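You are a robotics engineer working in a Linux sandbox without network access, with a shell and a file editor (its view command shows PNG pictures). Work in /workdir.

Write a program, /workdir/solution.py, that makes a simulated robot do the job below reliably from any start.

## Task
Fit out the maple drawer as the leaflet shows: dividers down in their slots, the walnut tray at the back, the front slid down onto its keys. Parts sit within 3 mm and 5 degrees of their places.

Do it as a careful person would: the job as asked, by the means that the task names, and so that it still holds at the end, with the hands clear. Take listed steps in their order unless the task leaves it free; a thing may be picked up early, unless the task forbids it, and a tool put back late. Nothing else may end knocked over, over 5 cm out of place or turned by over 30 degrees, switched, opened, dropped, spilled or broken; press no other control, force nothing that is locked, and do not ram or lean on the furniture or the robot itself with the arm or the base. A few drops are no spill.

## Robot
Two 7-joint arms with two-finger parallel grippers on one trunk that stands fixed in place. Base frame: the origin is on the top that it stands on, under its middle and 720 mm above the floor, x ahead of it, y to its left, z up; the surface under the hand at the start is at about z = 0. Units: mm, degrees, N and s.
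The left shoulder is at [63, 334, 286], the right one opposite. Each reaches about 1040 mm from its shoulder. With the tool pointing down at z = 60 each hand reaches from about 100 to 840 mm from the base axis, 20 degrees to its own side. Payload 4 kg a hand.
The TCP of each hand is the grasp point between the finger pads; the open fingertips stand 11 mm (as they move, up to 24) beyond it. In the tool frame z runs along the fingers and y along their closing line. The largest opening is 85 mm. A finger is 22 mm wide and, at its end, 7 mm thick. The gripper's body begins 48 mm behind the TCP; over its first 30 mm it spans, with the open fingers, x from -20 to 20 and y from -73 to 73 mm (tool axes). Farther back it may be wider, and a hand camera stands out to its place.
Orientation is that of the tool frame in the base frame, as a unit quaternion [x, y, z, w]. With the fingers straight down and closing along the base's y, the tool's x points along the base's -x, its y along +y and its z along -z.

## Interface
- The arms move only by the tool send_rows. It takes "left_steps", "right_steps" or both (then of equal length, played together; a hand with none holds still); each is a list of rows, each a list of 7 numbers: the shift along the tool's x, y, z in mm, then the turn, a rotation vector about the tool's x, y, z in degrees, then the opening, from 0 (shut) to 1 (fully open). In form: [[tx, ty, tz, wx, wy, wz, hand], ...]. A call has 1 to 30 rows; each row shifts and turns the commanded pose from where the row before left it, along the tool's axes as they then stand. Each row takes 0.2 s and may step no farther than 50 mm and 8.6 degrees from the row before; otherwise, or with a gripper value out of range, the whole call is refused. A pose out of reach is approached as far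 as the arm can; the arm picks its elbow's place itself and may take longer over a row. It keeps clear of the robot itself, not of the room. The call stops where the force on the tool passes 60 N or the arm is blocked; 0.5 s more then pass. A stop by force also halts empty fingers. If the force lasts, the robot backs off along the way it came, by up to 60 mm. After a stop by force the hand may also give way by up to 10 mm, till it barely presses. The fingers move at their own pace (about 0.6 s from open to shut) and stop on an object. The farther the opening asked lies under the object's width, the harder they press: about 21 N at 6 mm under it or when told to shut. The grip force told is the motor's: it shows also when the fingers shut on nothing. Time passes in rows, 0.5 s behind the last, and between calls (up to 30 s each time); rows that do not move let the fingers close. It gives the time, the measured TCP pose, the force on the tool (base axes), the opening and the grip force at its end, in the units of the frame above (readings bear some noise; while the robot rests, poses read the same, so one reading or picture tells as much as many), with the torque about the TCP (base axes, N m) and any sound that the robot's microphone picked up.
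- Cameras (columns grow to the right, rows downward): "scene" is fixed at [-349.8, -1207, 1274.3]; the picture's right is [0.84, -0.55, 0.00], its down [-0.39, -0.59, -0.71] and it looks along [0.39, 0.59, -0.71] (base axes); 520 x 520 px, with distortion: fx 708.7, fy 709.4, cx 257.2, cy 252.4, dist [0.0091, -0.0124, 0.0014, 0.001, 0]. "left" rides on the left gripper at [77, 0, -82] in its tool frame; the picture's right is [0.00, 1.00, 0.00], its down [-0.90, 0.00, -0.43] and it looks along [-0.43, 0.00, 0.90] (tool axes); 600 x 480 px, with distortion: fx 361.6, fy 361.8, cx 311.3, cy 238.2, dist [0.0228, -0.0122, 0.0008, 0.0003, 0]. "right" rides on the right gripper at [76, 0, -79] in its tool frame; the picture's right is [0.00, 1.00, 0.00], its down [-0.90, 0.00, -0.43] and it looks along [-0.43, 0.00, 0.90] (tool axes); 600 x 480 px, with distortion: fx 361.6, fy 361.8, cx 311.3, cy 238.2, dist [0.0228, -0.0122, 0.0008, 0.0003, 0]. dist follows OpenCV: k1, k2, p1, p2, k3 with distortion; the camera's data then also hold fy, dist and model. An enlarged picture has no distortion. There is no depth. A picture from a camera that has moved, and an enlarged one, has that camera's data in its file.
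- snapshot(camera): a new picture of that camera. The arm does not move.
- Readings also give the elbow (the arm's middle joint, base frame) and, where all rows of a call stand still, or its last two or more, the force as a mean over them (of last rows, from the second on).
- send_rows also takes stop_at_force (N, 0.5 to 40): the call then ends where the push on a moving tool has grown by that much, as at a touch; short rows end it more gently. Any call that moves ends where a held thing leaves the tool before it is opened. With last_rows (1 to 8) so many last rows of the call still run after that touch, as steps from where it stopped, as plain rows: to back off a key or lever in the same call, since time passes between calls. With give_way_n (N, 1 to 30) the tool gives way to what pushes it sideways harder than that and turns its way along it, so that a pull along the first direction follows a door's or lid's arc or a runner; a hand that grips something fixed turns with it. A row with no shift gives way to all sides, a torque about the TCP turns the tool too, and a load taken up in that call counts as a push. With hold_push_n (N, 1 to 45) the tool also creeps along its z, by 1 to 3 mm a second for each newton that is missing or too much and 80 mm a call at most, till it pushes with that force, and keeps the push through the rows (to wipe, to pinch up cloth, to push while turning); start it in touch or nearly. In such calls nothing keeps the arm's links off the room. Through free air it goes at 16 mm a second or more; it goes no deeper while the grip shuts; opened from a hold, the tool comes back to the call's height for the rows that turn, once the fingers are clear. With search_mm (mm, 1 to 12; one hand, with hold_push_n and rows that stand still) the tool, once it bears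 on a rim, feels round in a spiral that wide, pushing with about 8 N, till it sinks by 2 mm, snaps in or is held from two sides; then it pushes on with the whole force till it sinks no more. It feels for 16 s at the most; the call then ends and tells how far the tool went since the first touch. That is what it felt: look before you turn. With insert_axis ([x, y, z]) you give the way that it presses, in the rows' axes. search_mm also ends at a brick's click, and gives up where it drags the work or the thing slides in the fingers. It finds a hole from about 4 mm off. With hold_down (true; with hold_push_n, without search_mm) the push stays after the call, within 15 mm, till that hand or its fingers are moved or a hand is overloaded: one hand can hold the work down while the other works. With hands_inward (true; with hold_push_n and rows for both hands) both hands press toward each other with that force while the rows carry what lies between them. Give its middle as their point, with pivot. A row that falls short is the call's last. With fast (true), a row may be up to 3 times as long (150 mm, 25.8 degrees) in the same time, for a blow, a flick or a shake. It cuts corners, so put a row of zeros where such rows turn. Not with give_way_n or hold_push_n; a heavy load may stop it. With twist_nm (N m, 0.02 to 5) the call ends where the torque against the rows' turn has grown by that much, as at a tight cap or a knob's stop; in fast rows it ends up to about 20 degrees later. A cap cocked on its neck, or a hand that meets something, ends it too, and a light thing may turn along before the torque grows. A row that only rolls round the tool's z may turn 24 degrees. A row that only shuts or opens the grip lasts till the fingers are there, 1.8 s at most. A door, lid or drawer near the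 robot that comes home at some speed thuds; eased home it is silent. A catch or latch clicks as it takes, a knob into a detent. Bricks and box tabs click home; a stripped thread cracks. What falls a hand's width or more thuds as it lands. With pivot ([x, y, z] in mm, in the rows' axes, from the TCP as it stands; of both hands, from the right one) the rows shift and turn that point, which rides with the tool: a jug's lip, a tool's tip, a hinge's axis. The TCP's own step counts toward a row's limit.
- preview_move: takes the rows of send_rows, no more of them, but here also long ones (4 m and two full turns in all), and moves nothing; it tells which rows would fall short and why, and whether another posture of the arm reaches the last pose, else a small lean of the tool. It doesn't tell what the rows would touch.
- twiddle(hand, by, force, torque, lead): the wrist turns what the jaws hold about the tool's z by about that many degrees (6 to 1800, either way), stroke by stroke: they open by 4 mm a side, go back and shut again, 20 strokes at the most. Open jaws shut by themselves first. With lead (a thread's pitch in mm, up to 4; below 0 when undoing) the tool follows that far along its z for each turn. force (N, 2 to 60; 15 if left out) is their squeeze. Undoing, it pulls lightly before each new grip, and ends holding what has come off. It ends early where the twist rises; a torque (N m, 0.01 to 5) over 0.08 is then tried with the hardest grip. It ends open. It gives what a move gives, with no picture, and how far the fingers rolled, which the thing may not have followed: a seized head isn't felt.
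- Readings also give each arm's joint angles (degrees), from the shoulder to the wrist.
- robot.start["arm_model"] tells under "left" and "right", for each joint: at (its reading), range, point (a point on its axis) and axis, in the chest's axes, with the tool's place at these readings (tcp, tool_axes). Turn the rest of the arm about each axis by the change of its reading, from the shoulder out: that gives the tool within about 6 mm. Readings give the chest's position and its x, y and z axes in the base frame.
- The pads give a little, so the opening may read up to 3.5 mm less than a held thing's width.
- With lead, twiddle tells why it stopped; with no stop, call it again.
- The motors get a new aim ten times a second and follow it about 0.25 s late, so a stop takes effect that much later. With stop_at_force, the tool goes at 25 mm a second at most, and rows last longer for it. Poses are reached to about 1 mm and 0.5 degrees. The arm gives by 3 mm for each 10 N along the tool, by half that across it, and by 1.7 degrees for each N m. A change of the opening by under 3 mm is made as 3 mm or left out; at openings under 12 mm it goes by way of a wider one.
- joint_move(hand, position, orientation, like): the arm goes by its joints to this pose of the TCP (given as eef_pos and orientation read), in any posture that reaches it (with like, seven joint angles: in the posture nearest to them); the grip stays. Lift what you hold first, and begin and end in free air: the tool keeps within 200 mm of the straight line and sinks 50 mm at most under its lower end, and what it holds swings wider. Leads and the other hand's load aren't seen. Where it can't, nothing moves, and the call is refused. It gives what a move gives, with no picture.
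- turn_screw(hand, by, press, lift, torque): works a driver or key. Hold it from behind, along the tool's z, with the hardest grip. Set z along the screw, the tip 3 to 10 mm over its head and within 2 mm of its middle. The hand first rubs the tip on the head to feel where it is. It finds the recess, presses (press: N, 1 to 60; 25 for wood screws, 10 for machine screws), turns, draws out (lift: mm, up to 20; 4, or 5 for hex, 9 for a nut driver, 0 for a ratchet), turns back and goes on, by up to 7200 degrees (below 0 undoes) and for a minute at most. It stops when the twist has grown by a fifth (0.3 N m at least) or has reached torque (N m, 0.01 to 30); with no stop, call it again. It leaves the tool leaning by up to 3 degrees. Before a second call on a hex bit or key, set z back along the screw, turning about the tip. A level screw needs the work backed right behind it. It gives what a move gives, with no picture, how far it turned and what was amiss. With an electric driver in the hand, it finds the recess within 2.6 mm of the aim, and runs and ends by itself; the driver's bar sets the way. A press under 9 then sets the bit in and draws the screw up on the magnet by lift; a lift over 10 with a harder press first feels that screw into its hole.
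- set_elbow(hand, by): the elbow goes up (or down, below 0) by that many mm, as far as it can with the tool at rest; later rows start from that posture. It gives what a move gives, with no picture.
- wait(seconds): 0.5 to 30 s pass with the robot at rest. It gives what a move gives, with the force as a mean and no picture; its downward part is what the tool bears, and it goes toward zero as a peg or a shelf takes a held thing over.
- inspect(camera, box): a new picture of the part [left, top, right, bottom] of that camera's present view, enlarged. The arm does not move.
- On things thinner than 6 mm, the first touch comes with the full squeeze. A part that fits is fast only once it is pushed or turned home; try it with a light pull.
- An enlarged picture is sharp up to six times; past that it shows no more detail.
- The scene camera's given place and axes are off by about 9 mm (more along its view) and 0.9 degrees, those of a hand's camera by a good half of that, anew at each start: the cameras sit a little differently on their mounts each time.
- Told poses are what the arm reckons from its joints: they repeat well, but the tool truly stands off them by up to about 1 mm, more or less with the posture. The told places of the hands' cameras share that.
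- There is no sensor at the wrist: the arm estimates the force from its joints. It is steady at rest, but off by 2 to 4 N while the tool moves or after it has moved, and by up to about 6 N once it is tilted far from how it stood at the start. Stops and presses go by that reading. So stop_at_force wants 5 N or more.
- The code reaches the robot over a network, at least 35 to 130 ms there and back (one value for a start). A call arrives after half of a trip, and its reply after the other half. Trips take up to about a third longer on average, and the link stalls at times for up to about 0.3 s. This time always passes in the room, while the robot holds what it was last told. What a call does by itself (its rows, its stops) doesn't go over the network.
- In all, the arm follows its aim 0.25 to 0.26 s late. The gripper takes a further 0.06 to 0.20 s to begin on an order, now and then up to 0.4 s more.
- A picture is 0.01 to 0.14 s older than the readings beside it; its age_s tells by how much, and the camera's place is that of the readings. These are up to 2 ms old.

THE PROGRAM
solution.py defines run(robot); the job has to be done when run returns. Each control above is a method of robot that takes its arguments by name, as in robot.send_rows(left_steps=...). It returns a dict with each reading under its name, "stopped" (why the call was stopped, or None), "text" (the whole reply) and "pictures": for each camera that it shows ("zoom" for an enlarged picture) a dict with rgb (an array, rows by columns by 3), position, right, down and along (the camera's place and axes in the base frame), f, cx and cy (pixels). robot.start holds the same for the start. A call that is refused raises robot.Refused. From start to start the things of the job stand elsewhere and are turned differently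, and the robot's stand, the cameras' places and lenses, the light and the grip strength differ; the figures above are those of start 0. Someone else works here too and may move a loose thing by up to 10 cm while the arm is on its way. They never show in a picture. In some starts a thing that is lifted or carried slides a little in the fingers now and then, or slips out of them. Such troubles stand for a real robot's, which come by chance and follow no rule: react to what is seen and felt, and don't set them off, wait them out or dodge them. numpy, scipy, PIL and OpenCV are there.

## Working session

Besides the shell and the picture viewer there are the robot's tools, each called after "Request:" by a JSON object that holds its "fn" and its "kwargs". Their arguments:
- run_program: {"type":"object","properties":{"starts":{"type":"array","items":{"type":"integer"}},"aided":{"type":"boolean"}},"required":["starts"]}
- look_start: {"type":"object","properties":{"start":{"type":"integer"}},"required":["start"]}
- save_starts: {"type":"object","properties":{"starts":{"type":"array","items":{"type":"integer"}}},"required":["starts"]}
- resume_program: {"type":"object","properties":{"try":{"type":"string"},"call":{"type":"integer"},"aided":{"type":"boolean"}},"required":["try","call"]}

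Start 0 reads:
t: 0.0
left_eef_pos: [459.1, -27.0, 370.7]
left_orientation: [0.0, 1.0, 0.0, 0.0]
left_ft_force: [0.0, 0.0, 0.0]
left_ft_torque: [0.0, 0.0, 0.0]
left_opening: 85.3
left_grip_force: 0.0
left_joint angles: [35.9, 32.8, -13.0, 50.6, 7.1, 97.2, 134.0]
left_elbow: [247.0, 201.0, 639.9]
right_eef_pos: [371.8, -504.6, 324.8]
right_orientation: [0.0, 1.0, 0.0, 0.0]
right_ft_force: [0.0, 0.0, 0.0]
right_ft_torque: [0.0, 0.0, 0.0]
right_opening: 85.3
right_grip_force: 0.1
right_joint angles: [-1.5, 7.0, 32.0, 96.7, -3.8, 77.4, -145.8]
right_elbow: [114.0, -338.0, 703.0]
chest position: [0.0, 0.1, 285.9]
chest axes: [[1.0, 0.0, 0.0], [0.0, 1.0, 0.0], [0.0, 0.0, 1.0]]
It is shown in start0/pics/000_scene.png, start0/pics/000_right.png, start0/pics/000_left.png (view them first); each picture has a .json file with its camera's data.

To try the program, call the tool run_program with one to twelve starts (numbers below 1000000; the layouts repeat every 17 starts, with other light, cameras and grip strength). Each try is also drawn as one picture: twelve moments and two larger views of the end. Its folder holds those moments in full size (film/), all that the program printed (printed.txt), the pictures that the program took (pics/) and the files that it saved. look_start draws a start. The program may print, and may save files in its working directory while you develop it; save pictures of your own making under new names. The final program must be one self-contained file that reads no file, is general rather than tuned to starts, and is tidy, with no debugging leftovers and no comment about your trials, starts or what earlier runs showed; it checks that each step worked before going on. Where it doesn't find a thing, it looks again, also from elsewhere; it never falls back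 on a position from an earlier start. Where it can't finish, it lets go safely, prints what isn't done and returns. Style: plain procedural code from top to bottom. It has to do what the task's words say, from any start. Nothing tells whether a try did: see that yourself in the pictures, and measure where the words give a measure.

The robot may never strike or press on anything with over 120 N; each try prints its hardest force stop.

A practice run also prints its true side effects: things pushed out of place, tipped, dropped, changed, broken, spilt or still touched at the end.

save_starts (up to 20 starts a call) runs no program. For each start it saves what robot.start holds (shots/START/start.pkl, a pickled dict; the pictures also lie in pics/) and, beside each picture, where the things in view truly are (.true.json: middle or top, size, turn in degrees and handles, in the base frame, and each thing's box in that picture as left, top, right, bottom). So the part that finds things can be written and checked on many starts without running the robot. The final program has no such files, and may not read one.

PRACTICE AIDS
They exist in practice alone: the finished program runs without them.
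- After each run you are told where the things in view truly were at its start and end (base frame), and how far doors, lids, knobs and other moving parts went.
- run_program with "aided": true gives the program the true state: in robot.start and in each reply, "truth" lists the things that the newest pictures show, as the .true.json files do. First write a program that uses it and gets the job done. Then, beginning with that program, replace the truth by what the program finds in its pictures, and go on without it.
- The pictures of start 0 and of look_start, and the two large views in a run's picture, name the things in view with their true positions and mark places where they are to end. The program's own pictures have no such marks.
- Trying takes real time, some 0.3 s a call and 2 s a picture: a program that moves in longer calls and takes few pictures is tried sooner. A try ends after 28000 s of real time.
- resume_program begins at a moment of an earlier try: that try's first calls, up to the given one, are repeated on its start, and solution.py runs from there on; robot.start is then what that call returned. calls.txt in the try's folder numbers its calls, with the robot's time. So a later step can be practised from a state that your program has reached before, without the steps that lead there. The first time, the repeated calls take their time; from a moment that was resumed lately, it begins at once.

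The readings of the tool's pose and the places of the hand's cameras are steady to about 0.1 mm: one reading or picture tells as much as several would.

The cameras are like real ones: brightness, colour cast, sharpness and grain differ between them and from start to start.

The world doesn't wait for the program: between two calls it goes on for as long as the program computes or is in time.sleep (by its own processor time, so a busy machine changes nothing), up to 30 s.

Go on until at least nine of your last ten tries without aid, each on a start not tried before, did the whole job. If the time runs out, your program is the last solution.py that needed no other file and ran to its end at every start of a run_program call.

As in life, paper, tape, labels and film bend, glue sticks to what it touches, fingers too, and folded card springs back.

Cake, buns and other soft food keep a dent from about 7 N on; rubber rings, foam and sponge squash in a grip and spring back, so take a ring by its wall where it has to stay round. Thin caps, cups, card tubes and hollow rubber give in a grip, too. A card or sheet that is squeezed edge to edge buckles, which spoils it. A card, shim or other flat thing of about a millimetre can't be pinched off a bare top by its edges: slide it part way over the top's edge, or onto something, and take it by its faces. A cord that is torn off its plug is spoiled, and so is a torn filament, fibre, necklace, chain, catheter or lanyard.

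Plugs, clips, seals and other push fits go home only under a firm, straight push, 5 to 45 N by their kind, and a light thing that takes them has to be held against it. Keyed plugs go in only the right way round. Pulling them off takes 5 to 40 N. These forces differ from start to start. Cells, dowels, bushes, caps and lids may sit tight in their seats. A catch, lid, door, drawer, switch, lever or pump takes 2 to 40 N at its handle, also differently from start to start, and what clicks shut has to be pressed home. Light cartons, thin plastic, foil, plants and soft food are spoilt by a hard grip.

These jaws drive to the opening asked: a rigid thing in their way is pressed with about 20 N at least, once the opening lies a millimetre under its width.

```bash
cd /workdir; ls -laR . | head -60; cat start0/pics/*.json; nproc; free -g; python3 -V
```

```text
.:
total 16
drwxr-xr-x  4 agent agent 4096 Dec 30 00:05 .
drwxr-xr-x 22 root  root  4096 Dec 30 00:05 ..
drwxr-xr-x  2 agent agent 4096 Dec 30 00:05 pics
drwxr-xr-x  3 agent agent 4096 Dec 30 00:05 start0

./pics:
total 8
drwxr-xr-x 2 agent agent 4096 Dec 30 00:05 .
drwxr-xr-x 4 agent agent 4096 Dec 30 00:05 ..

./start0:
total 12
drwxr-xr-x 3 agent agent 4096 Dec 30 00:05 .
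drwxr-xr-x 4 agent agent 4096 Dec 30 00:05 ..
drwxr-xr-x 2 agent agent 4096 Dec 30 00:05 pics

./start0/pics:
total 1092
drwxr-xr-x 2 agent agent   4096 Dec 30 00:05 .
drwxr-xr-x 3 agent agent   4096 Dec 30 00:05 ..
-rw-r--r-- 1 agent agent    272 Jan  1  1970 000_left.json
-rw-r--r-- 1 agent agent 355448 Jan  1  1970 000_left.png
-rw-r--r-- 1 agent agent    273 Jan  1  1970 000_right.json
-rw-r--r-- 1 agent agent 360499 Jan  1  1970 000_right.png
-rw-r--r-- 1 agent agent    276 Jan  1  1970 000_scene.json
-rw-r--r-- 1 agent agent 375645 Jan  1  1970 000_scene.png
{"position": [381.6, -28.3, 452.6], "right": [0.0003, 1.0, -0.0002], "down": [0.9025, -0.0002, 0.4306], "along": [0.4306, -0.0002, -0.9025], "f": 361.6, "cx": 311.3, "cy": 238.2, "fy": 361.8, "dist": [0.0228, -0.0122, 0.0008, 0.0003, 0], "model": "radial", "age_s": 0.091}{"position": [295.8, -504.1, 402.8], "right": [0.0005, 1.0, -0.0002], "down": [0.9024, -0.0004, 0.4309], "along": [0.4309, -0.0004, -0.9024], "f": 361.6, "cx": 311.3, "cy": 238.2, "fy": 361.8, "dist": [0.0228, -0.0122, 0.0008, 0.0003, 0], "model": "radial", "age_s": 0.084}{"position": [-349.8, -1207.0, 1274.3], "right": [0.8356, -0.5494, 0.0], "down": [-0.3875, -0.5895, -0.7088], "along": [0.3894, 0.5922, -0.7054], "f": 708.7, "cx": 257.2, "cy": 252.4, "fy": 709.4, "dist": [0.0091, -0.0124, 0.0014, 0.001, 0], "model": "radial", "age_s": 0.098}2
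               total        used        free      shared  buff/cache   available
Mem:               3           0           3           0           0           3
Swap:              0           0           0
Python 3.13.15
```

View /workdir/start0/pics/000_scene.png

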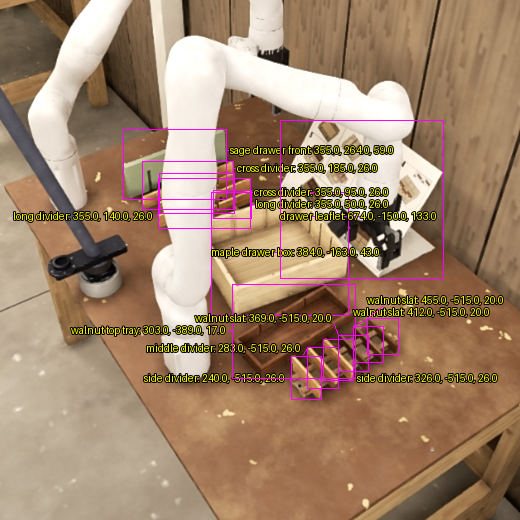

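View /workdir/start0/pics/000_right.png

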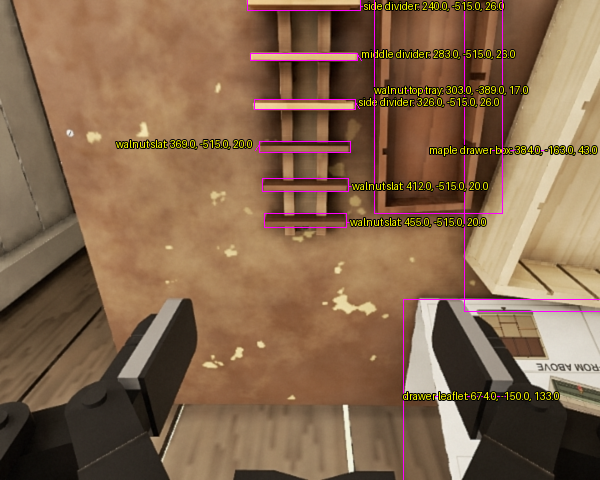

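View /workdir/start0/pics/000_left.png

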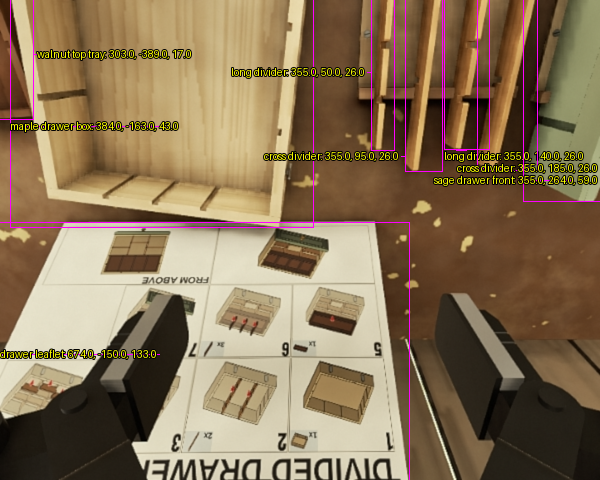

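Request:
{"fn": "save_starts", "kwargs": {"starts": [0,1,2,3,4,5,6,7,8,9,10,11,12,13,14,15,16]}}

```text
shots/0: start.pkl, pics/000_scene.true.json, pics/000_right.true.json, pics/000_left.true.json
shots/1: start.pkl, pics/000_scene.true.json, pics/000_right.true.json, pics/000_left.true.json
shots/2: start.pkl, pics/000_scene.true.json, pics/000_right.true.json, pics/000_left.true.json
shots/3: start.pkl, pics/000_scene.true.json, pics/000_right.true.json, pics/000_left.true.json
shots/4: start.pkl, pics/000_scene.true.json, pics/000_right.true.json, pics/000_left.true.json
shots/5: start.pkl, pics/000_scene.true.json, pics/000_right.true.json, pics/000_left.true.json
shots/6: start.pkl, pics/000_scene.true.json, pics/000_right.true.json, pics/000_left.true.json
shots/7: start.pkl, pics/000_scene.true.json, pics/000_right.true.json, pics/000_left.true.json
shots/8: start.pkl, pics/000_scene.true.json, pics/000_right.true.json, pics/000_left.true.json
shots/9: start.pkl, pics/000_scene.true.json, pics/000_right.true.json, pics/000_left.true.json
shots/10: start.pkl, pics/000_scene.true.json, pics/000_right.true.json, pics/000_left.true.json
shots/11: start.pkl, pics/000_scene.true.json, pics/000_right.true.json, pics/000_left.true.json
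shots/12: start.pkl, pics/000_scene.true.json, pics/000_right.true.json, pics/000_left.true.json
shots/13: start.pkl, pics/000_scene.true.json, pics/000_right.true.json, pics/000_left.true.json
shots/14: start.pkl, pics/000_scene.true.json, pics/000_right.true.json, pics/000_left.true.json
shots/15: start.pkl, pics/000_scene.true.json, pics/000_right.true.json, pics/000_left.true.json
shots/16: start.pkl, pics/000_scene.true.json, pics/000_right.true.json, pics/000_left.true.json
```

Request:
{"fn": "look_start", "kwargs": {"start": 1}}

```text
t: 0.0
left_eef_pos: [459.8, 2.7, 370.1]
left_orientation: [0.0, 1.0, 0.0, 0.0]
left_ft_force: [0.0, 0.0, 0.0]
left_ft_torque: [0.0, 0.0, 0.0]
left_opening: 85.2
left_grip_force: 0.1
left_joint angles: [38.3, 28.9, -1.6, 56.5, 0.8, 94.6, 140.4]
left_elbow: [223.0, 208.0, 654.0]
right_eef_pos: [407.6, -475.7, 345.4]
right_orientation: [-0.001, 1.0, 0.0, 0.001]
right_ft_force: [0.0, 0.0, 0.0]
right_ft_torque: [0.0, 0.0, 0.0]
right_opening: 85.2
right_grip_force: 0.1
right_joint angles: [17.0, 10.8, 49.1, 90.7, -8.3, 82.2, -147.1]
right_elbow: [141.8, -312.9, 698.0]
chest position: [-0.0, 0.0, 285.8]
chest axes: [[1.0, -0.0004, 0.0], [0.0004, 1.0, 0.0], [0.0, 0.0, 1.0]]
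pictures: runs/002_start1/pics/000_scene.png, runs/002_start1/pics/000_right.png, runs/002_start1/pics/000_left.png
```

```bash
cd /workdir; cat shots/0/pics/000_scene.true.json; echo; cat shots/0/pics/000_left.true.json; echo; python3 -c "
import pickle
d=pickle.load(open('shots/0/start.pkl','rb'))
for k,v in d.items():
    if k=='pictures':
        for c,p in v.items(): print(c,{a:(b if a!='rgb' else b.shape) for a,b in p.items()})
    else: print(k,v)
"; pip list 2>/dev/null
```

```text
{"time_s": 0.0, "things": [{"name": "maple drawer box", "centre": [384.0, -163.0, 43.0], "size": [300.0, 256.0, 85.0], "yaw": 172.0, "tilt": 0, "foot_top_z": [0.0, 85.0], "box": [211, 192, 348, 315]}, {"name": "long divider", "centre": [355.0, 50.0, 26.0], "size": [233.0, 6.0, 40.0], "yaw": 0.0, "tilt": 0, "foot_top_z": [6.0, 46.0], "box": [213, 190, 251, 218]}, {"name": "long divider", "centre": [355.0, 140.0, 26.0], "size": [233.0, 6.0, 40.0], "yaw": 0.0, "tilt": 0, "foot_top_z": [6.0, 46.0], "box": [159, 173, 234, 213]}, {"name": "cross divider", "centre": [355.0, 95.0, 26.0], "size": [283.0, 6.0, 40.0], "yaw": 0.0, "tilt": 0, "foot_top_z": [6.0, 46.0], "box": [158, 178, 250, 228]}, {"name": "cross divider", "centre": [355.0, 185.0, 26.0], "size": [283.0, 6.0, 40.0], "yaw": 0.0, "tilt": 0, "foot_top_z": [6.0, 46.0], "box": [142, 161, 233, 209]}, {"name": "side divider", "centre": [240.0, -515.0, 26.0], "size": [98.0, 6.0, 40.0], "yaw": -90.0, "tilt": 0, "foot_top_z": [6.0, 46.0], "box": [291, 356, 321, 399]}, {"name": "side divider", "centre": [326.0, -515.0, 26.0], "size": [98.0, 6.0, 40.0], "yaw": -90.0, "tilt": 0, "foot_top_z": [6.0, 46.0], "box": [323, 339, 353, 380]}, {"name": "middle divider", "centre": [283.0, -515.0, 26.0], "size": [98.0, 6.0, 40.0], "yaw": -90.0, "tilt":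 0, "foot_top_z": [6.0, 46.0], "box": [307, 347, 338, 388]}, {"name": "walnut top tray", "centre": [303.0, -389.0, 17.0], "size": [273.0, 104.0, 33.0], "yaw": 4.0, "tilt": 0, "foot_top_z": [0.0, 33.0], "box": [232, 284, 355, 378]}, {"name": "walnut slat", "centre": [369.0, -515.0, 20.0], "size": [95.0, 6.0, 28.0], "yaw": -90.0, "tilt": 0, "foot_top_z": [6.0, 34.0], "box": [338, 335, 368, 371]}, {"name": "walnut slat", "centre": [412.0, -515.0, 20.0], "size": [95.0, 6.0, 28.0], "yaw": -90.0, "tilt": 0, "foot_top_z": [6.0, 34.0], "box": [353, 326, 383, 362]}, {"name": "walnut slat", "centre": [455.0, -515.0, 20.0], "size": [95.0, 6.0, 28.0], "yaw": -90.0, "tilt": 0, "foot_top_z": [6.0, 34.0], "box": [367, 318, 398, 354]}, {"name": "sage drawer front", "centre": [355.0, 264.0, 59.0], "size": [310.0, 40.0, 105.0], "yaw": -180.0, "tilt": 0, "foot_top_z": [6.0, 111.0], "box": [123, 129, 226, 199]}, {"name": "drawer leaflet", "centre": [674.0, -150.0, 133.0], "size": [420.0, 193.0, 265.0], "yaw": -90.0, "tilt": 0, "foot_top_z": [0.0, 265.0], "box": [280, 120, 443, 278]}]}
{"time_s": 0.0, "things": [{"name": "maple drawer box", "centre": [384.0, -163.0, 43.0], "size": [300.0, 256.0, 85.0], "yaw": 172.0, "tilt": 0, "foot_top_z": [0.0, 85.0], "box": [10, -11, 313, 227]}, {"name": "long divider", "centre": [355.0, 50.0, 26.0], "size": [233.0, 6.0, 40.0], "yaw": 0.0, "tilt": 0, "foot_top_z": [6.0, 46.0], "box": [371, -11, 394, 150]}, {"name": "long divider", "centre": [355.0, 140.0, 26.0], "size": [233.0, 6.0, 40.0], "yaw": 0.0, "tilt": 0, "foot_top_z": [6.0, 46.0], "box": [444, -11, 489, 149]}, {"name": "cross divider", "centre": [355.0, 95.0, 26.0], "size": [283.0, 6.0, 40.0], "yaw": 0.0, "tilt": 0, "foot_top_z": [6.0, 46.0], "box": [405, -11, 442, 171]}, {"name": "cross divider",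 "centre": [355.0, 185.0, 26.0], "size": [283.0, 6.0, 40.0], "yaw": 0.0, "tilt": 0, "foot_top_z": [6.0, 46.0], "box": [477, -11, 537, 170]}, {"name": "side divider", "centre": [240.0, -515.0, 26.0], "size": [98.0, 6.0, 40.0], "yaw": -90.0, "tilt": 0, "foot_top_z": [6.0, 46.0]}, {"name": "side divider", "centre": [326.0, -515.0, 26.0], "size": [98.0, 6.0, 40.0], "yaw": -90.0, "tilt": 0, "foot_top_z": [6.0, 46.0]}, {"name": "middle divider", "centre": [283.0, -515.0, 26.0], "size": [98.0, 6.0, 40.0], "yaw": -90.0, "tilt": 0, "foot_top_z": [6.0, 46.0]}, {"name": "walnut top tray", "centre": [303.0, -389.0, 17.0], "size": [273.0, 104.0, 33.0], "yaw": 4.0, "tilt": 0, "foot_top_z": [0.0, 33.0], "box": [-1, -11, 33, 119]}, {"name": "walnut slat", "centre": [369.0, -515.0, 20.0], "size": [95.0, 6.0, 28.0], "yaw": -90.0, "tilt": 0, "foot_top_z": [6.0, 34.0]}, {"name": "walnut slat", "centre": [412.0, -515.0, 20.0], "size": [95.0, 6.0, 28.0], "yaw": -90.0, "tilt": 0, "foot_top_z": [6.0, 34.0]}, {"name": "walnut slat", "centre": [455.0, -515.0, 20.0], "size": [95.0, 6.0, 28.0], "yaw": -90.0, "tilt": 0, "foot_top_z": [6.0, 34.0]}, {"name": "sage drawer front", "centre": [355.0, 264.0, 59.0], "size": [310.0, 40.0, 105.0], "yaw": -180.0, "tilt": 0, "foot_top_z": [6.0, 111.0], "box": [523, -11, 624, 201]}, {"name": "drawer leaflet", "centre": [674.0, -150.0, 133.0], "size": [420.0, 193.0, 265.0], "yaw": -90.0, "tilt": 0, "foot_top_z": [0.0, 265.0], "box": [-1, 222, 409, 488]}]}
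stopped None
text t: 0.0
left_eef_pos: [459.1, -27.0, 370.7]
left_orientation: [0.0, 1.0, 0.0, 0.0]
left_ft_force: [0.0, 0.0, 0.0]
left_ft_torque: [0.0, 0.0, 0.0]
left_opening: 85.3
left_grip_force: 0.0
left_joint angles: [35.9, 32.8, -13.0, 50.6, 7.1, 97.2, 134.0]
left_elbow: [247.0, 201.0, 639.9]
right_eef_pos: [371.8, -504.6, 324.8]
right_orientation: [0.0, 1.0, 0.0, 0.0]
right_ft_force: [0.0, 0.0, 0.0]
right_ft_torque: [0.0, 0.0, 0.0]
right_opening: 85.3
right_grip_force: 0.1
right_joint angles: [-1.5, 7.0, 32.0, 96.7, -3.8, 77.4, -145.8]
right_elbow: [114.0, -338.0, 703.0]
chest position: [0.0, 0.1, 285.9]
chest axes: [[1.0, 0.0, 0.0], [0.0, 1.0, 0.0], [0.0, 0.0, 1.0]]
t 0.0
left_eef_pos [459.1, -27.0, 370.7]
left_orientation [0.0, 1.0, 0.0, 0.0]
left_ft_force [0.0, 0.0, 0.0]
left_ft_torque [0.0, 0.0, 0.0]
left_opening 85.3
left_grip_force 0.0
left_joint angles [35.9, 32.8, -13.0, 50.6, 7.1, 97.2, 134.0]
left_elbow [247.0, 201.0, 639.9]
right_eef_pos [371.8, -504.6, 324.8]
right_orientation [0.0, 1.0, 0.0, 0.0]
right_ft_force [0.0, 0.0, 0.0]
right_ft_torque [0.0, 0.0, 0.0]
right_opening 85.3
right_grip_force 0.1
right_joint angles [-1.5, 7.0, 32.0, 96.7, -3.8, 77.4, -145.8]
right_elbow [114.0, -338.0, 703.0]
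chest position [0.0, 0.1, 285.9]
chest axes [[1.0, 0.0, 0.0], [0.0, 1.0, 0.0], [0.0, 0.0, 1.0]]
scene {'position': array([ -349.8, -1207. ,  1274.3]), 'right': array([ 0.8356, -0.5494,  0.    ]), 'down': array([-0.3875, -0.5895, -0.7088]), 'along': array([ 0.3894,  0.5922, -0.7054]), 'f': 708.7, 'cx': 257.2, 'cy': 252.4, 'fy': 709.4, 'dist': array([ 0.0091, -0.0124,  0.0014,  0.001 ,  0.    ]), 'model': 'radial', 'age_s': 0.098, 'rgb': (520, 520, 3)}
right {'position': array([ 295.8, -504.1,  402.8]), 'right': array([ 5.e-04,  1.e+00, -2.e-04]), 'down': array([ 9.024e-01, -4.000e-04,  4.309e-01]), 'along': array([ 4.309e-01, -4.000e-04, -9.024e-01]), 'f': 361.6, 'cx': 311.3, 'cy': 238.2, 'fy': 361.8, 'dist': array([ 0.0228, -0.0122,  0.0008,  0.0003,  0.    ]), 'model': 'radial', 'age_s': 0.084, 'rgb': (480, 600, 3)}
left {'position': array([381.6, -28.3, 452.6]), 'right': array([ 3.e-04,  1.e+00, -2.e-04]), 'down': array([ 9.025e-01, -2.000e-04,  4.306e-01]), 'along': array([ 4.306e-01, -2.000e-04, -9.025e-01]), 'f': 361.6, 'cx': 311.3, 'cy': 238.2, 'fy': 361.8, 'dist': array([ 0.0228, -0.0122,  0.0008,  0.0003,  0.    ]), 'model': 'radial', 'age_s': 0.091, 'rgb': (480, 600, 3)}
arm_model {'left': {'at': [35.86, 32.84, -13.0, 50.56, 7.06, 97.24, 134.04], 'range': [[-175.0, 175.0], [-126.0, 126.0], [-175.0, 175.0], [2.0, 145.0], [-175.0, 175.0], [-117.0, 117.0], [-175.0, 175.0]], 'point': [[60.0, 330.0, -128.3], [63.1, 334.4, 0.0], [159.4, 272.7, 176.8], [247.2, 201.5, 354.3], [386.4, 48.6, 381.3], [459.3, -27.1, 394.6], [459.1, -27.2, 227.1]], 'axis': [[0.0, 0.0, -1.0], [0.5859, 0.8104, 0.0], [0.4395, -0.3177, 0.8402], [0.724, 0.6789, -0.122], [0.6898, -0.713, 0.1257], [0.7187, 0.6953, -0.0001], [-0.0003, 0.0002, -1.0]], 'slides': [False, False, False, False, False, False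, False], 'tcp': [459.1, -27.1, 85.1], 'tool_axes': [[-1.0, -0.0002, 0.0004], [-0.0002, 1.0, 0.0002], [-0.0003, 0.0002, -1.0]]}, 'right': {'at': [-1.53, 6.99, 32.03, 96.65, -3.79, 77.44, -145.79], 'range': [[-175.0, 175.0], [-126.0, 126.0], [-175.0, 175.0], [2.0, 145.0], [-175.0, 175.0], [-117.0, 117.0], [-175.0, 175.0]], 'point': [[60.0, -330.0, -128.3], [59.9, -335.4, 0.0], [85.3, -342.4, 208.9], [114.4, -337.8, 417.3], [286.1, -446.8, 371.5], [371.7, -504.8, 348.5], [371.8, -504.7, 181.0]], 'axis': [[0.0, 0.0, 1.0], [0.0268, 0.9996, 0.0], [-0.1216, 0.0033, -0.9926], [0.549, 0.8334, -0.0645], [-0.8073, 0.5486, 0.2174], [0.5621, 0.8271, -0.0001], [0.0001, 0.0001, 1.0]], 'slides': [False, False, False, False, False, False, False], 'tcp': [371.8, -504.7, 39.0], 'tool_axes': [[-1.0, -0.0002, 0.0001], [-0.0002, 1.0, -0.0001], [-0.0001, -0.0001, -1.0]]}}
```

View /workdir/runs/002_start1/pics/000_scene.png

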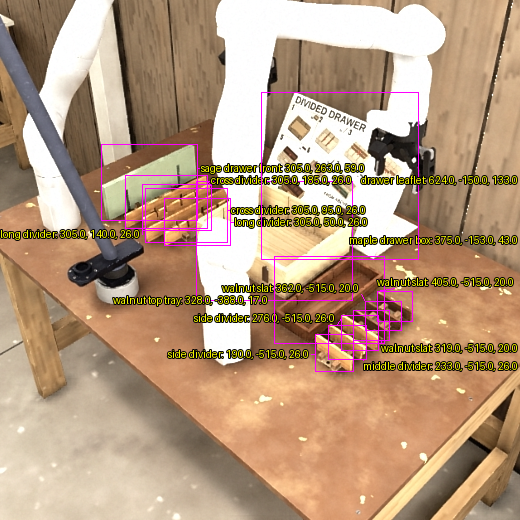

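```bash
cd /workdir; python3 -c "
import json,pickle
for s in range(17):
    d=json.load(open(f'shots/{s}/pics/000_scene.true.json'))
    st=pickle.load(open(f'shots/{s}/start.pkl','rb'))
    print('---',s, st['left_eef_pos'], st['right_eef_pos'], st['pictures']['scene']['position'], st['chest position'])
    print('; '.join(f\"{t['name']} {t['centre']} {t['yaw']}\"+(f\" {t['size']}\" if s in (1,2) else '') for t in d['things']))
"
python3 -c "
from PIL import Image
W=Image.new('RGB',(520*4,520*4))
for s in range(16):
    W.paste(Image.open(f'/workdir/shots/{s+1}/pics/000_scene.png'),((s%4)*520,(s//4)*520))
W.save('/tmp/all_scene.png')
"
```

```text
--- 0 [459.1, -27.0, 370.7] [371.8, -504.6, 324.8] [ -349.8 -1207.   1274.3] [0.0, 0.1, 285.9]
maple drawer box [384.0, -163.0, 43.0] 172.0; long divider [355.0, 50.0, 26.0] 0.0; long divider [355.0, 140.0, 26.0] 0.0; cross divider [355.0, 95.0, 26.0] 0.0; cross divider [355.0, 185.0, 26.0] 0.0; side divider [240.0, -515.0, 26.0] -90.0; side divider [326.0, -515.0, 26.0] -90.0; middle divider [283.0, -515.0, 26.0] -90.0; walnut top tray [303.0, -389.0, 17.0] 4.0; walnut slat [369.0, -515.0, 20.0] -90.0; walnut slat [412.0, -515.0, 20.0] -90.0; walnut slat [455.0, -515.0, 20.0] -90.0; sage drawer front [355.0, 264.0, 59.0] -180.0; drawer leaflet [674.0, -150.0, 133.0] -90.0
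--- 1 [459.8, 2.7, 370.1] [407.6, -475.7, 345.4] [ -651.2 -1150.1  1132.5] [-0.0, 0.0, 285.8]
maple drawer box [375.0, -153.0, 43.0] -87.0 [300.0, 256.0, 85.0]; long divider [305.0, 50.0, 26.0] 0.0 [233.0, 6.0, 40.0]; long divider [305.0, 140.0, 26.0] 0.0 [233.0, 6.0, 40.0]; cross divider [305.0, 95.0, 26.0] 0.0 [283.0, 6.0, 40.0]; cross divider [305.0, 185.0, 26.0] 0.0 [283.0, 6.0, 40.0]; side divider [190.0, -515.0, 26.0] -90.0 [98.0, 6.0, 40.0]; side divider [276.0, -515.0, 26.0] -90.0 [98.0, 6.0, 40.0]; middle divider [233.0, -515.0, 26.0] -90.0 [98.0, 6.0, 40.0]; walnut top tray [328.0, -388.0, 17.0] 1.0 [273.0, 104.0, 33.0]; walnut slat [319.0, -515.0, 20.0] -90.0 [95.0, 6.0, 28.0]; walnut slat [362.0, -515.0, 20.0] -90.0 [95.0, 6.0, 28.0]; walnut slat [405.0, -515.0, 20.0] -90.0 [95.0, 6.0, 28.0]; sage drawer front [305.0, 263.0, 59.0] 180.0 [310.0, 40.0, 105.0]; drawer leaflet [624.0, -150.0, 133.0] -90.0 [420.0, 193.0, 265.0]
--- 2 [427.3, 169.5, 295.7] [460.2, -290.6, 359.7] [-595.3 -867.4 1363.2] [-0.1, -0.1, 285.6]
maple drawer box [348.0, -35.0, 43.0] -95.0 [300.0, 256.0, 85.0]; long divider [355.0, 150.0, 26.0] 0.0 [233.0, 6.0, 40.0]; long divider [355.0, 240.0, 26.0] 0.0 [233.0, 6.0, 40.0]; cross divider [355.0, 195.0, 26.0] 0.0 [283.0, 6.0, 40.0]; cross divider [355.0, 285.0, 26.0] 0.0 [283.0, 6.0, 40.0]; side divider [240.0, -415.0, 26.0] -90.0 [98.0, 6.0, 40.0]; side divider [326.0, -415.0, 26.0] -90.0 [98.0, 6.0, 40.0]; middle divider [283.0, -415.0, 26.0] -90.0 [98.0, 6.0, 40.0]; walnut top tray [320.0, -279.0, 17.0] 0.0 [273.0, 104.0, 33.0]; walnut slat [369.0, -415.0, 20.0] -90.0 [95.0, 6.0, 28.0]; walnut slat [412.0, -415.0, 20.0] -90.0 [95.0, 6.0, 28.0]; walnut slat [455.0, -415.0, 20.0] -90.0 [95.0, 6.0, 28.0]; sage drawer front [421.0, 451.0, 53.0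] 1.0 [310.0, 40.0, 105.0]; drawer leaflet [641.0, -26.0, 133.0] -99.0 [420.0, 193.0, 265.0]
--- 3 [435.7, 147.1, 283.8] [380.6, -257.8, 365.6] [ 152.7 -889.7  514.7] [0.2, -0.0, 285.7]
maple drawer box [396.0, -41.0, 43.0] -94.0; long divider [355.0, 150.0, 26.0] 0.0; long divider [355.0, 240.0, 26.0] 0.0; cross divider [355.0, 195.0, 26.0] 0.0; cross divider [355.0, 285.0, 26.0] 0.0; side divider [240.0, -415.0, 26.0] -90.0; side divider [326.0, -415.0, 26.0] -90.0; middle divider [283.0, -415.0, 26.0] -90.0; walnut top tray [374.0, -291.0, 17.0] -2.0; walnut slat [369.0, -415.0, 20.0] -90.0; walnut slat [412.0, -415.0, 20.0] -90.0; walnut slat [455.0, -415.0, 20.0] -90.0; sage drawer front [389.0, 447.0, 53.0] -165.0; drawer leaflet [661.0, -96.0, 133.0] -87.0
--- 4 [430.1, 162.7, 358.3] [455.2, -296.7, 347.9] [ 113.7  -31.6 1145.1] [-0.1, -0.2, 285.9]
maple drawer box [384.0, -44.0, 43.0] 2.0; long divider [355.0, 150.0, 26.0] 0.0; long divider [355.0, 240.0, 26.0] 0.0; cross divider [355.0, 195.0, 26.0] 0.0; cross divider [355.0, 285.0, 26.0] 0.0; side divider [240.0, -415.0, 26.0] -90.0; side divider [326.0, -415.0, 26.0] -90.0; middle divider [283.0, -415.0, 26.0] -90.0; walnut top tray [329.0, -248.0, 17.0] 0.0; walnut slat [369.0, -415.0, 20.0] -90.0; walnut slat [412.0, -415.0, 20.0] -90.0; walnut slat [455.0, -415.0, 20.0] -90.0; sage drawer front [362.0, 460.0, 53.0] 11.0; drawer leaflet [665.0, -7.0, 133.0] -88.0
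--- 5 [442.2, 127.3, 309.6] [457.9, -292.8, 274.4] [-285.  -790.5 1060.2] [-0.0, 0.2, 285.7]
maple drawer box [270.0, -52.0, 43.0] 180.0; long divider [355.0, 150.0, 26.0] 0.0; long divider [355.0, 240.0, 26.0] 0.0; cross divider [355.0, 195.0, 26.0] 0.0; cross divider [355.0, 285.0, 26.0] 0.0; side divider [240.0, -415.0, 26.0] -90.0; side divider [326.0, -415.0, 26.0] -90.0; middle divider [283.0, -415.0, 26.0] -90.0; walnut top tray [353.0, -285.0, 17.0] -2.0; walnut slat [369.0, -415.0, 20.0] -90.0; walnut slat [412.0, -415.0, 20.0] -90.0; walnut slat [455.0, -415.0, 20.0] -90.0; sage drawer front [355.0, 363.0, 59.0] 180.0; drawer leaflet [636.0, -103.0, 133.0] -94.0
--- 6 [450.0, 97.0, 312.4] [436.0, -325.3, 281.2] [-140.1  454.4  849.2] [0.1, -0.1, 285.9]
maple drawer box [375.0, -82.0, 43.0] -175.0; long divider [355.0, 100.0, 26.0] 0.0; long divider [355.0, 190.0, 26.0] 0.0; cross divider [355.0, 145.0, 26.0] 0.0; cross divider [355.0, 235.0, 26.0] 0.0; side divider [240.0, -465.0, 26.0] -90.0; side divider [326.0, -465.0, 26.0] -90.0; middle divider [283.0, -465.0, 26.0] -90.0; walnut top tray [331.0, -324.0, 17.0] 8.0; walnut slat [369.0, -465.0, 20.0] -90.0; walnut slat [412.0, -465.0, 20.0] -90.0; walnut slat [455.0, -465.0, 20.0] -90.0; sage drawer front [349.0, 375.0, 53.0] 6.0; drawer leaflet [662.0, -143.0, 133.0] -88.0
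--- 7 [450.4, 93.1, 291.3] [492.2, -305.4, 301.4] [150.4 728.7 638.4] [0.1, 0.1, 285.7]
maple drawer box [371.0, -31.0, 43.0] -165.0; long divider [355.0, 150.0, 26.0] 0.0; long divider [355.0, 240.0, 26.0] 0.0; cross divider [355.0, 195.0, 26.0] 0.0; cross divider [355.0, 285.0, 26.0] 0.0; side divider [240.0, -415.0, 26.0] -90.0; side divider [326.0, -415.0, 26.0] -90.0; middle divider [283.0, -415.0, 26.0] -90.0; walnut top tray [276.0, -288.0, 17.0] -4.0; walnut slat [369.0, -415.0, 20.0] -90.0; walnut slat [412.0, -415.0, 20.0] -90.0; walnut slat [455.0, -415.0, 20.0] -90.0; sage drawer front [355.0, 364.0, 59.0] -180.0; drawer leaflet [674.0, -50.0, 133.0] -90.0
--- 8 [442.1, 128.6, 320.9] [482.7, -251.0, 311.9] [-695.2 1005.6  990.9] [-0.0, 0.0, 285.7]
maple drawer box [366.0, -30.0, 43.0] -86.0; long divider [355.0, 150.0, 26.0] 0.0; long divider [355.0, 240.0, 26.0] 0.0; cross divider [355.0, 195.0, 26.0] 0.0; cross divider [355.0, 285.0, 26.0] 0.0; side divider [240.0, -415.0, 26.0] -90.0; side divider [326.0, -415.0, 26.0] -90.0; middle divider [283.0, -415.0, 26.0] -90.0; walnut top tray [409.0, -285.0, 17.0] -3.0; walnut slat [369.0, -415.0, 20.0] -90.0; walnut slat [412.0, -415.0, 20.0] -90.0; walnut slat [455.0, -415.0, 20.0] -90.0; sage drawer front [355.0, 363.0, 59.0] 180.0; drawer leaflet [657.0, 41.0, 133.0] -84.0
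--- 9 [430.8, 160.1, 353.1] [484.3, -245.9, 281.7] [-239.9 -788.  1545. ] [-0.1, -0.0, 285.9]
maple drawer box [328.0, 47.0, 43.0] 0.0; long divider [355.0, 200.0, 26.0] 0.0; long divider [355.0, 290.0, 26.0] 0.0; cross divider [355.0, 245.0, 26.0] 0.0; cross divider [355.0, 335.0, 26.0] 0.0; side divider [240.0, -365.0, 26.0] -90.0; side divider [326.0, -365.0, 26.0] -90.0; middle divider [283.0, -365.0, 26.0] -90.0; walnut top tray [300.0, -193.0, 17.0] -7.0; walnut slat [369.0, -365.0, 20.0] -90.0; walnut slat [412.0, -365.0, 20.0] -90.0; walnut slat [455.0, -365.0, 20.0] -90.0; sage drawer front [355.0, 413.0, 59.0] 180.0; drawer leaflet [657.0, 121.0, 133.0] -89.0
--- 10 [368.0, 78.7, 338.2] [478.5, -258.1, 311.8] [  133.9 -1270.4   531.3] [0.0, 0.1, 285.9]
maple drawer box [359.0, -57.0, 43.0] -88.0; long divider [355.0, 150.0, 26.0] 0.0; long divider [355.0, 240.0, 26.0] 0.0; cross divider [355.0, 195.0, 26.0] 0.0; cross divider [355.0, 285.0, 26.0] 0.0; side divider [240.0, -415.0, 26.0] -90.0; side divider [326.0, -415.0, 26.0] -90.0; middle divider [283.0, -415.0, 26.0] -90.0; walnut top tray [355.0, -291.0, 17.0] 2.0; walnut slat [369.0, -415.0, 20.0] -90.0; walnut slat [412.0, -415.0, 20.0] -90.0; walnut slat [455.0, -415.0, 20.0] -90.0; sage drawer front [482.0, 484.0, 53.0] 161.0; drawer leaflet [641.0, -68.0, 133.0] -82.0
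--- 11 [457.7, -42.7, 371.6] [205.6, -647.6, 309.4] [-333.7  630.5 1609.4] [-0.0, 0.1, 285.8]
maple drawer box [323.0, -108.0, 43.0] -177.0; long divider [355.0, 50.0, 26.0] 0.0; long divider [355.0, 140.0, 26.0] 0.0; cross divider [355.0, 95.0, 26.0] 0.0; cross divider [355.0, 185.0, 26.0] 0.0; side divider [240.0, -515.0, 26.0] -90.0; side divider [326.0, -515.0, 26.0] -90.0; middle divider [283.0, -515.0, 26.0] -90.0; walnut top tray [274.0, -332.0, 17.0] -4.0; walnut slat [369.0, -515.0, 20.0] -90.0; walnut slat [412.0, -515.0, 20.0] -90.0; walnut slat [455.0, -515.0, 20.0] -90.0; sage drawer front [285.0, 337.0, 53.0] 176.0; drawer leaflet [638.0, -99.0, 133.0] -94.0
--- 12 [419.5, 186.9, 313.3] [423.0, -180.6, 346.1] [-273.6 1081.1 1475.4] [-0.1, -0.0, 285.8]
maple drawer box [376.0, 12.0, 43.0] -91.0; long divider [355.0, 200.0, 26.0] 0.0; long divider [355.0, 290.0, 26.0] 0.0; cross divider [355.0, 245.0, 26.0] 0.0; cross divider [355.0, 335.0, 26.0] 0.0; side divider [240.0, -365.0, 26.0] -90.0; side divider [326.0, -365.0, 26.0] -90.0; middle divider [283.0, -365.0, 26.0] -90.0; walnut top tray [355.0, -217.0, 17.0] -3.0; walnut slat [369.0, -365.0, 20.0] -90.0; walnut slat [412.0, -365.0, 20.0] -90.0; walnut slat [455.0, -365.0, 20.0] -90.0; sage drawer front [387.0, 472.0, 53.0] 153.0; drawer leaflet [646.0, 81.0, 133.0] -88.0
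--- 13 [362.7, 100.0, 342.7] [491.6, -231.4, 268.4] [ -16.6 -504.6  977.3] [0.0, -0.1, 285.6]
maple drawer box [386.0, -47.0, 43.0] -170.0; long divider [355.0, 150.0, 26.0] 0.0; long divider [355.0, 240.0, 26.0] 0.0; cross divider [355.0, 195.0, 26.0] 0.0; cross divider [355.0, 285.0, 26.0] 0.0; side divider [240.0, -415.0, 26.0] -90.0; side divider [326.0, -415.0, 26.0] -90.0; middle divider [283.0, -415.0, 26.0] -90.0; walnut top tray [325.0, -294.0, 17.0] -1.0; walnut slat [369.0, -415.0, 20.0] -90.0; walnut slat [412.0, -415.0, 20.0] -90.0; walnut slat [455.0, -415.0, 20.0] -90.0; sage drawer front [548.0, 423.0, 53.0] 152.0; drawer leaflet [674.0, -50.0, 133.0] -90.0
--- 14 [457.7, 291.6, 359.7] [435.9, -146.0, 286.8] [-937.4 1583.9 1498.8] [-0.1, 0.1, 286.0]
maple drawer box [230.0, 36.0, 43.0] -171.0; long divider [355.0, 250.0, 26.0] 0.0; long divider [355.0, 340.0, 26.0] 0.0; cross divider [355.0, 295.0, 26.0] 0.0; cross divider [355.0, 385.0, 26.0] 0.0; side divider [240.0, -315.0, 26.0] -90.0; side divider [326.0, -315.0, 26.0] -90.0; middle divider [283.0, -315.0, 26.0] -90.0; walnut top tray [355.0, -185.0, 17.0] 0.0; walnut slat [369.0, -315.0, 20.0] -90.0; walnut slat [412.0, -315.0, 20.0] -90.0; walnut slat [455.0, -315.0, 20.0] -90.0; sage drawer front [383.0, 552.0, 56.0] -122.0; drawer leaflet [637.0, 33.0, 133.0] -96.0
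--- 15 [409.8, 207.1, 350.5] [436.6, -143.9, 355.3] [ -323.2 -1254.7  1122.4] [0.1, -0.1, 285.6]
maple drawer box [408.0, -10.0, 43.0] -93.0; long divider [355.0, 200.0, 26.0] 0.0; long divider [355.0, 290.0, 26.0] 0.0; cross divider [355.0, 245.0, 26.0] 0.0; cross divider [355.0, 335.0, 26.0] 0.0; side divider [240.0, -365.0, 26.0] -90.0; side divider [326.0, -365.0, 26.0] -90.0; middle divider [283.0, -365.0, 26.0] -90.0; walnut top tray [379.0, -236.0, 17.0] 2.0; walnut slat [369.0, -365.0, 20.0] -90.0; walnut slat [412.0, -365.0, 20.0] -90.0; walnut slat [455.0, -365.0, 20.0] -90.0; sage drawer front [422.0, 505.0, 53.0] 161.0; drawer leaflet [677.0, -10.0, 133.0] -90.0
--- 16 [450.5, 90.4, 294.9] [400.4, -226.4, 358.0] [  35.7   25.8 1059.6] [-0.0, -0.1, 285.6]
maple drawer box [365.0, -31.0, 43.0] -95.0; long divider [355.0, 150.0, 26.0] 0.0; long divider [355.0, 240.0, 26.0] 0.0; cross divider [355.0, 195.0, 26.0] 0.0; cross divider [355.0, 285.0, 26.0] 0.0; side divider [240.0, -415.0, 26.0] -90.0; side divider [326.0, -415.0, 26.0] -90.0; middle divider [283.0, -415.0, 26.0] -90.0; walnut top tray [316.0, -288.0, 17.0] -4.0; walnut slat [369.0, -415.0, 20.0] -90.0; walnut slat [412.0, -415.0, 20.0] -90.0; walnut slat [455.0, -415.0, 20.0] -90.0; sage drawer front [355.0, 364.0, 59.0] -180.0; drawer leaflet [652.0, -51.0, 133.0] -85.0
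```

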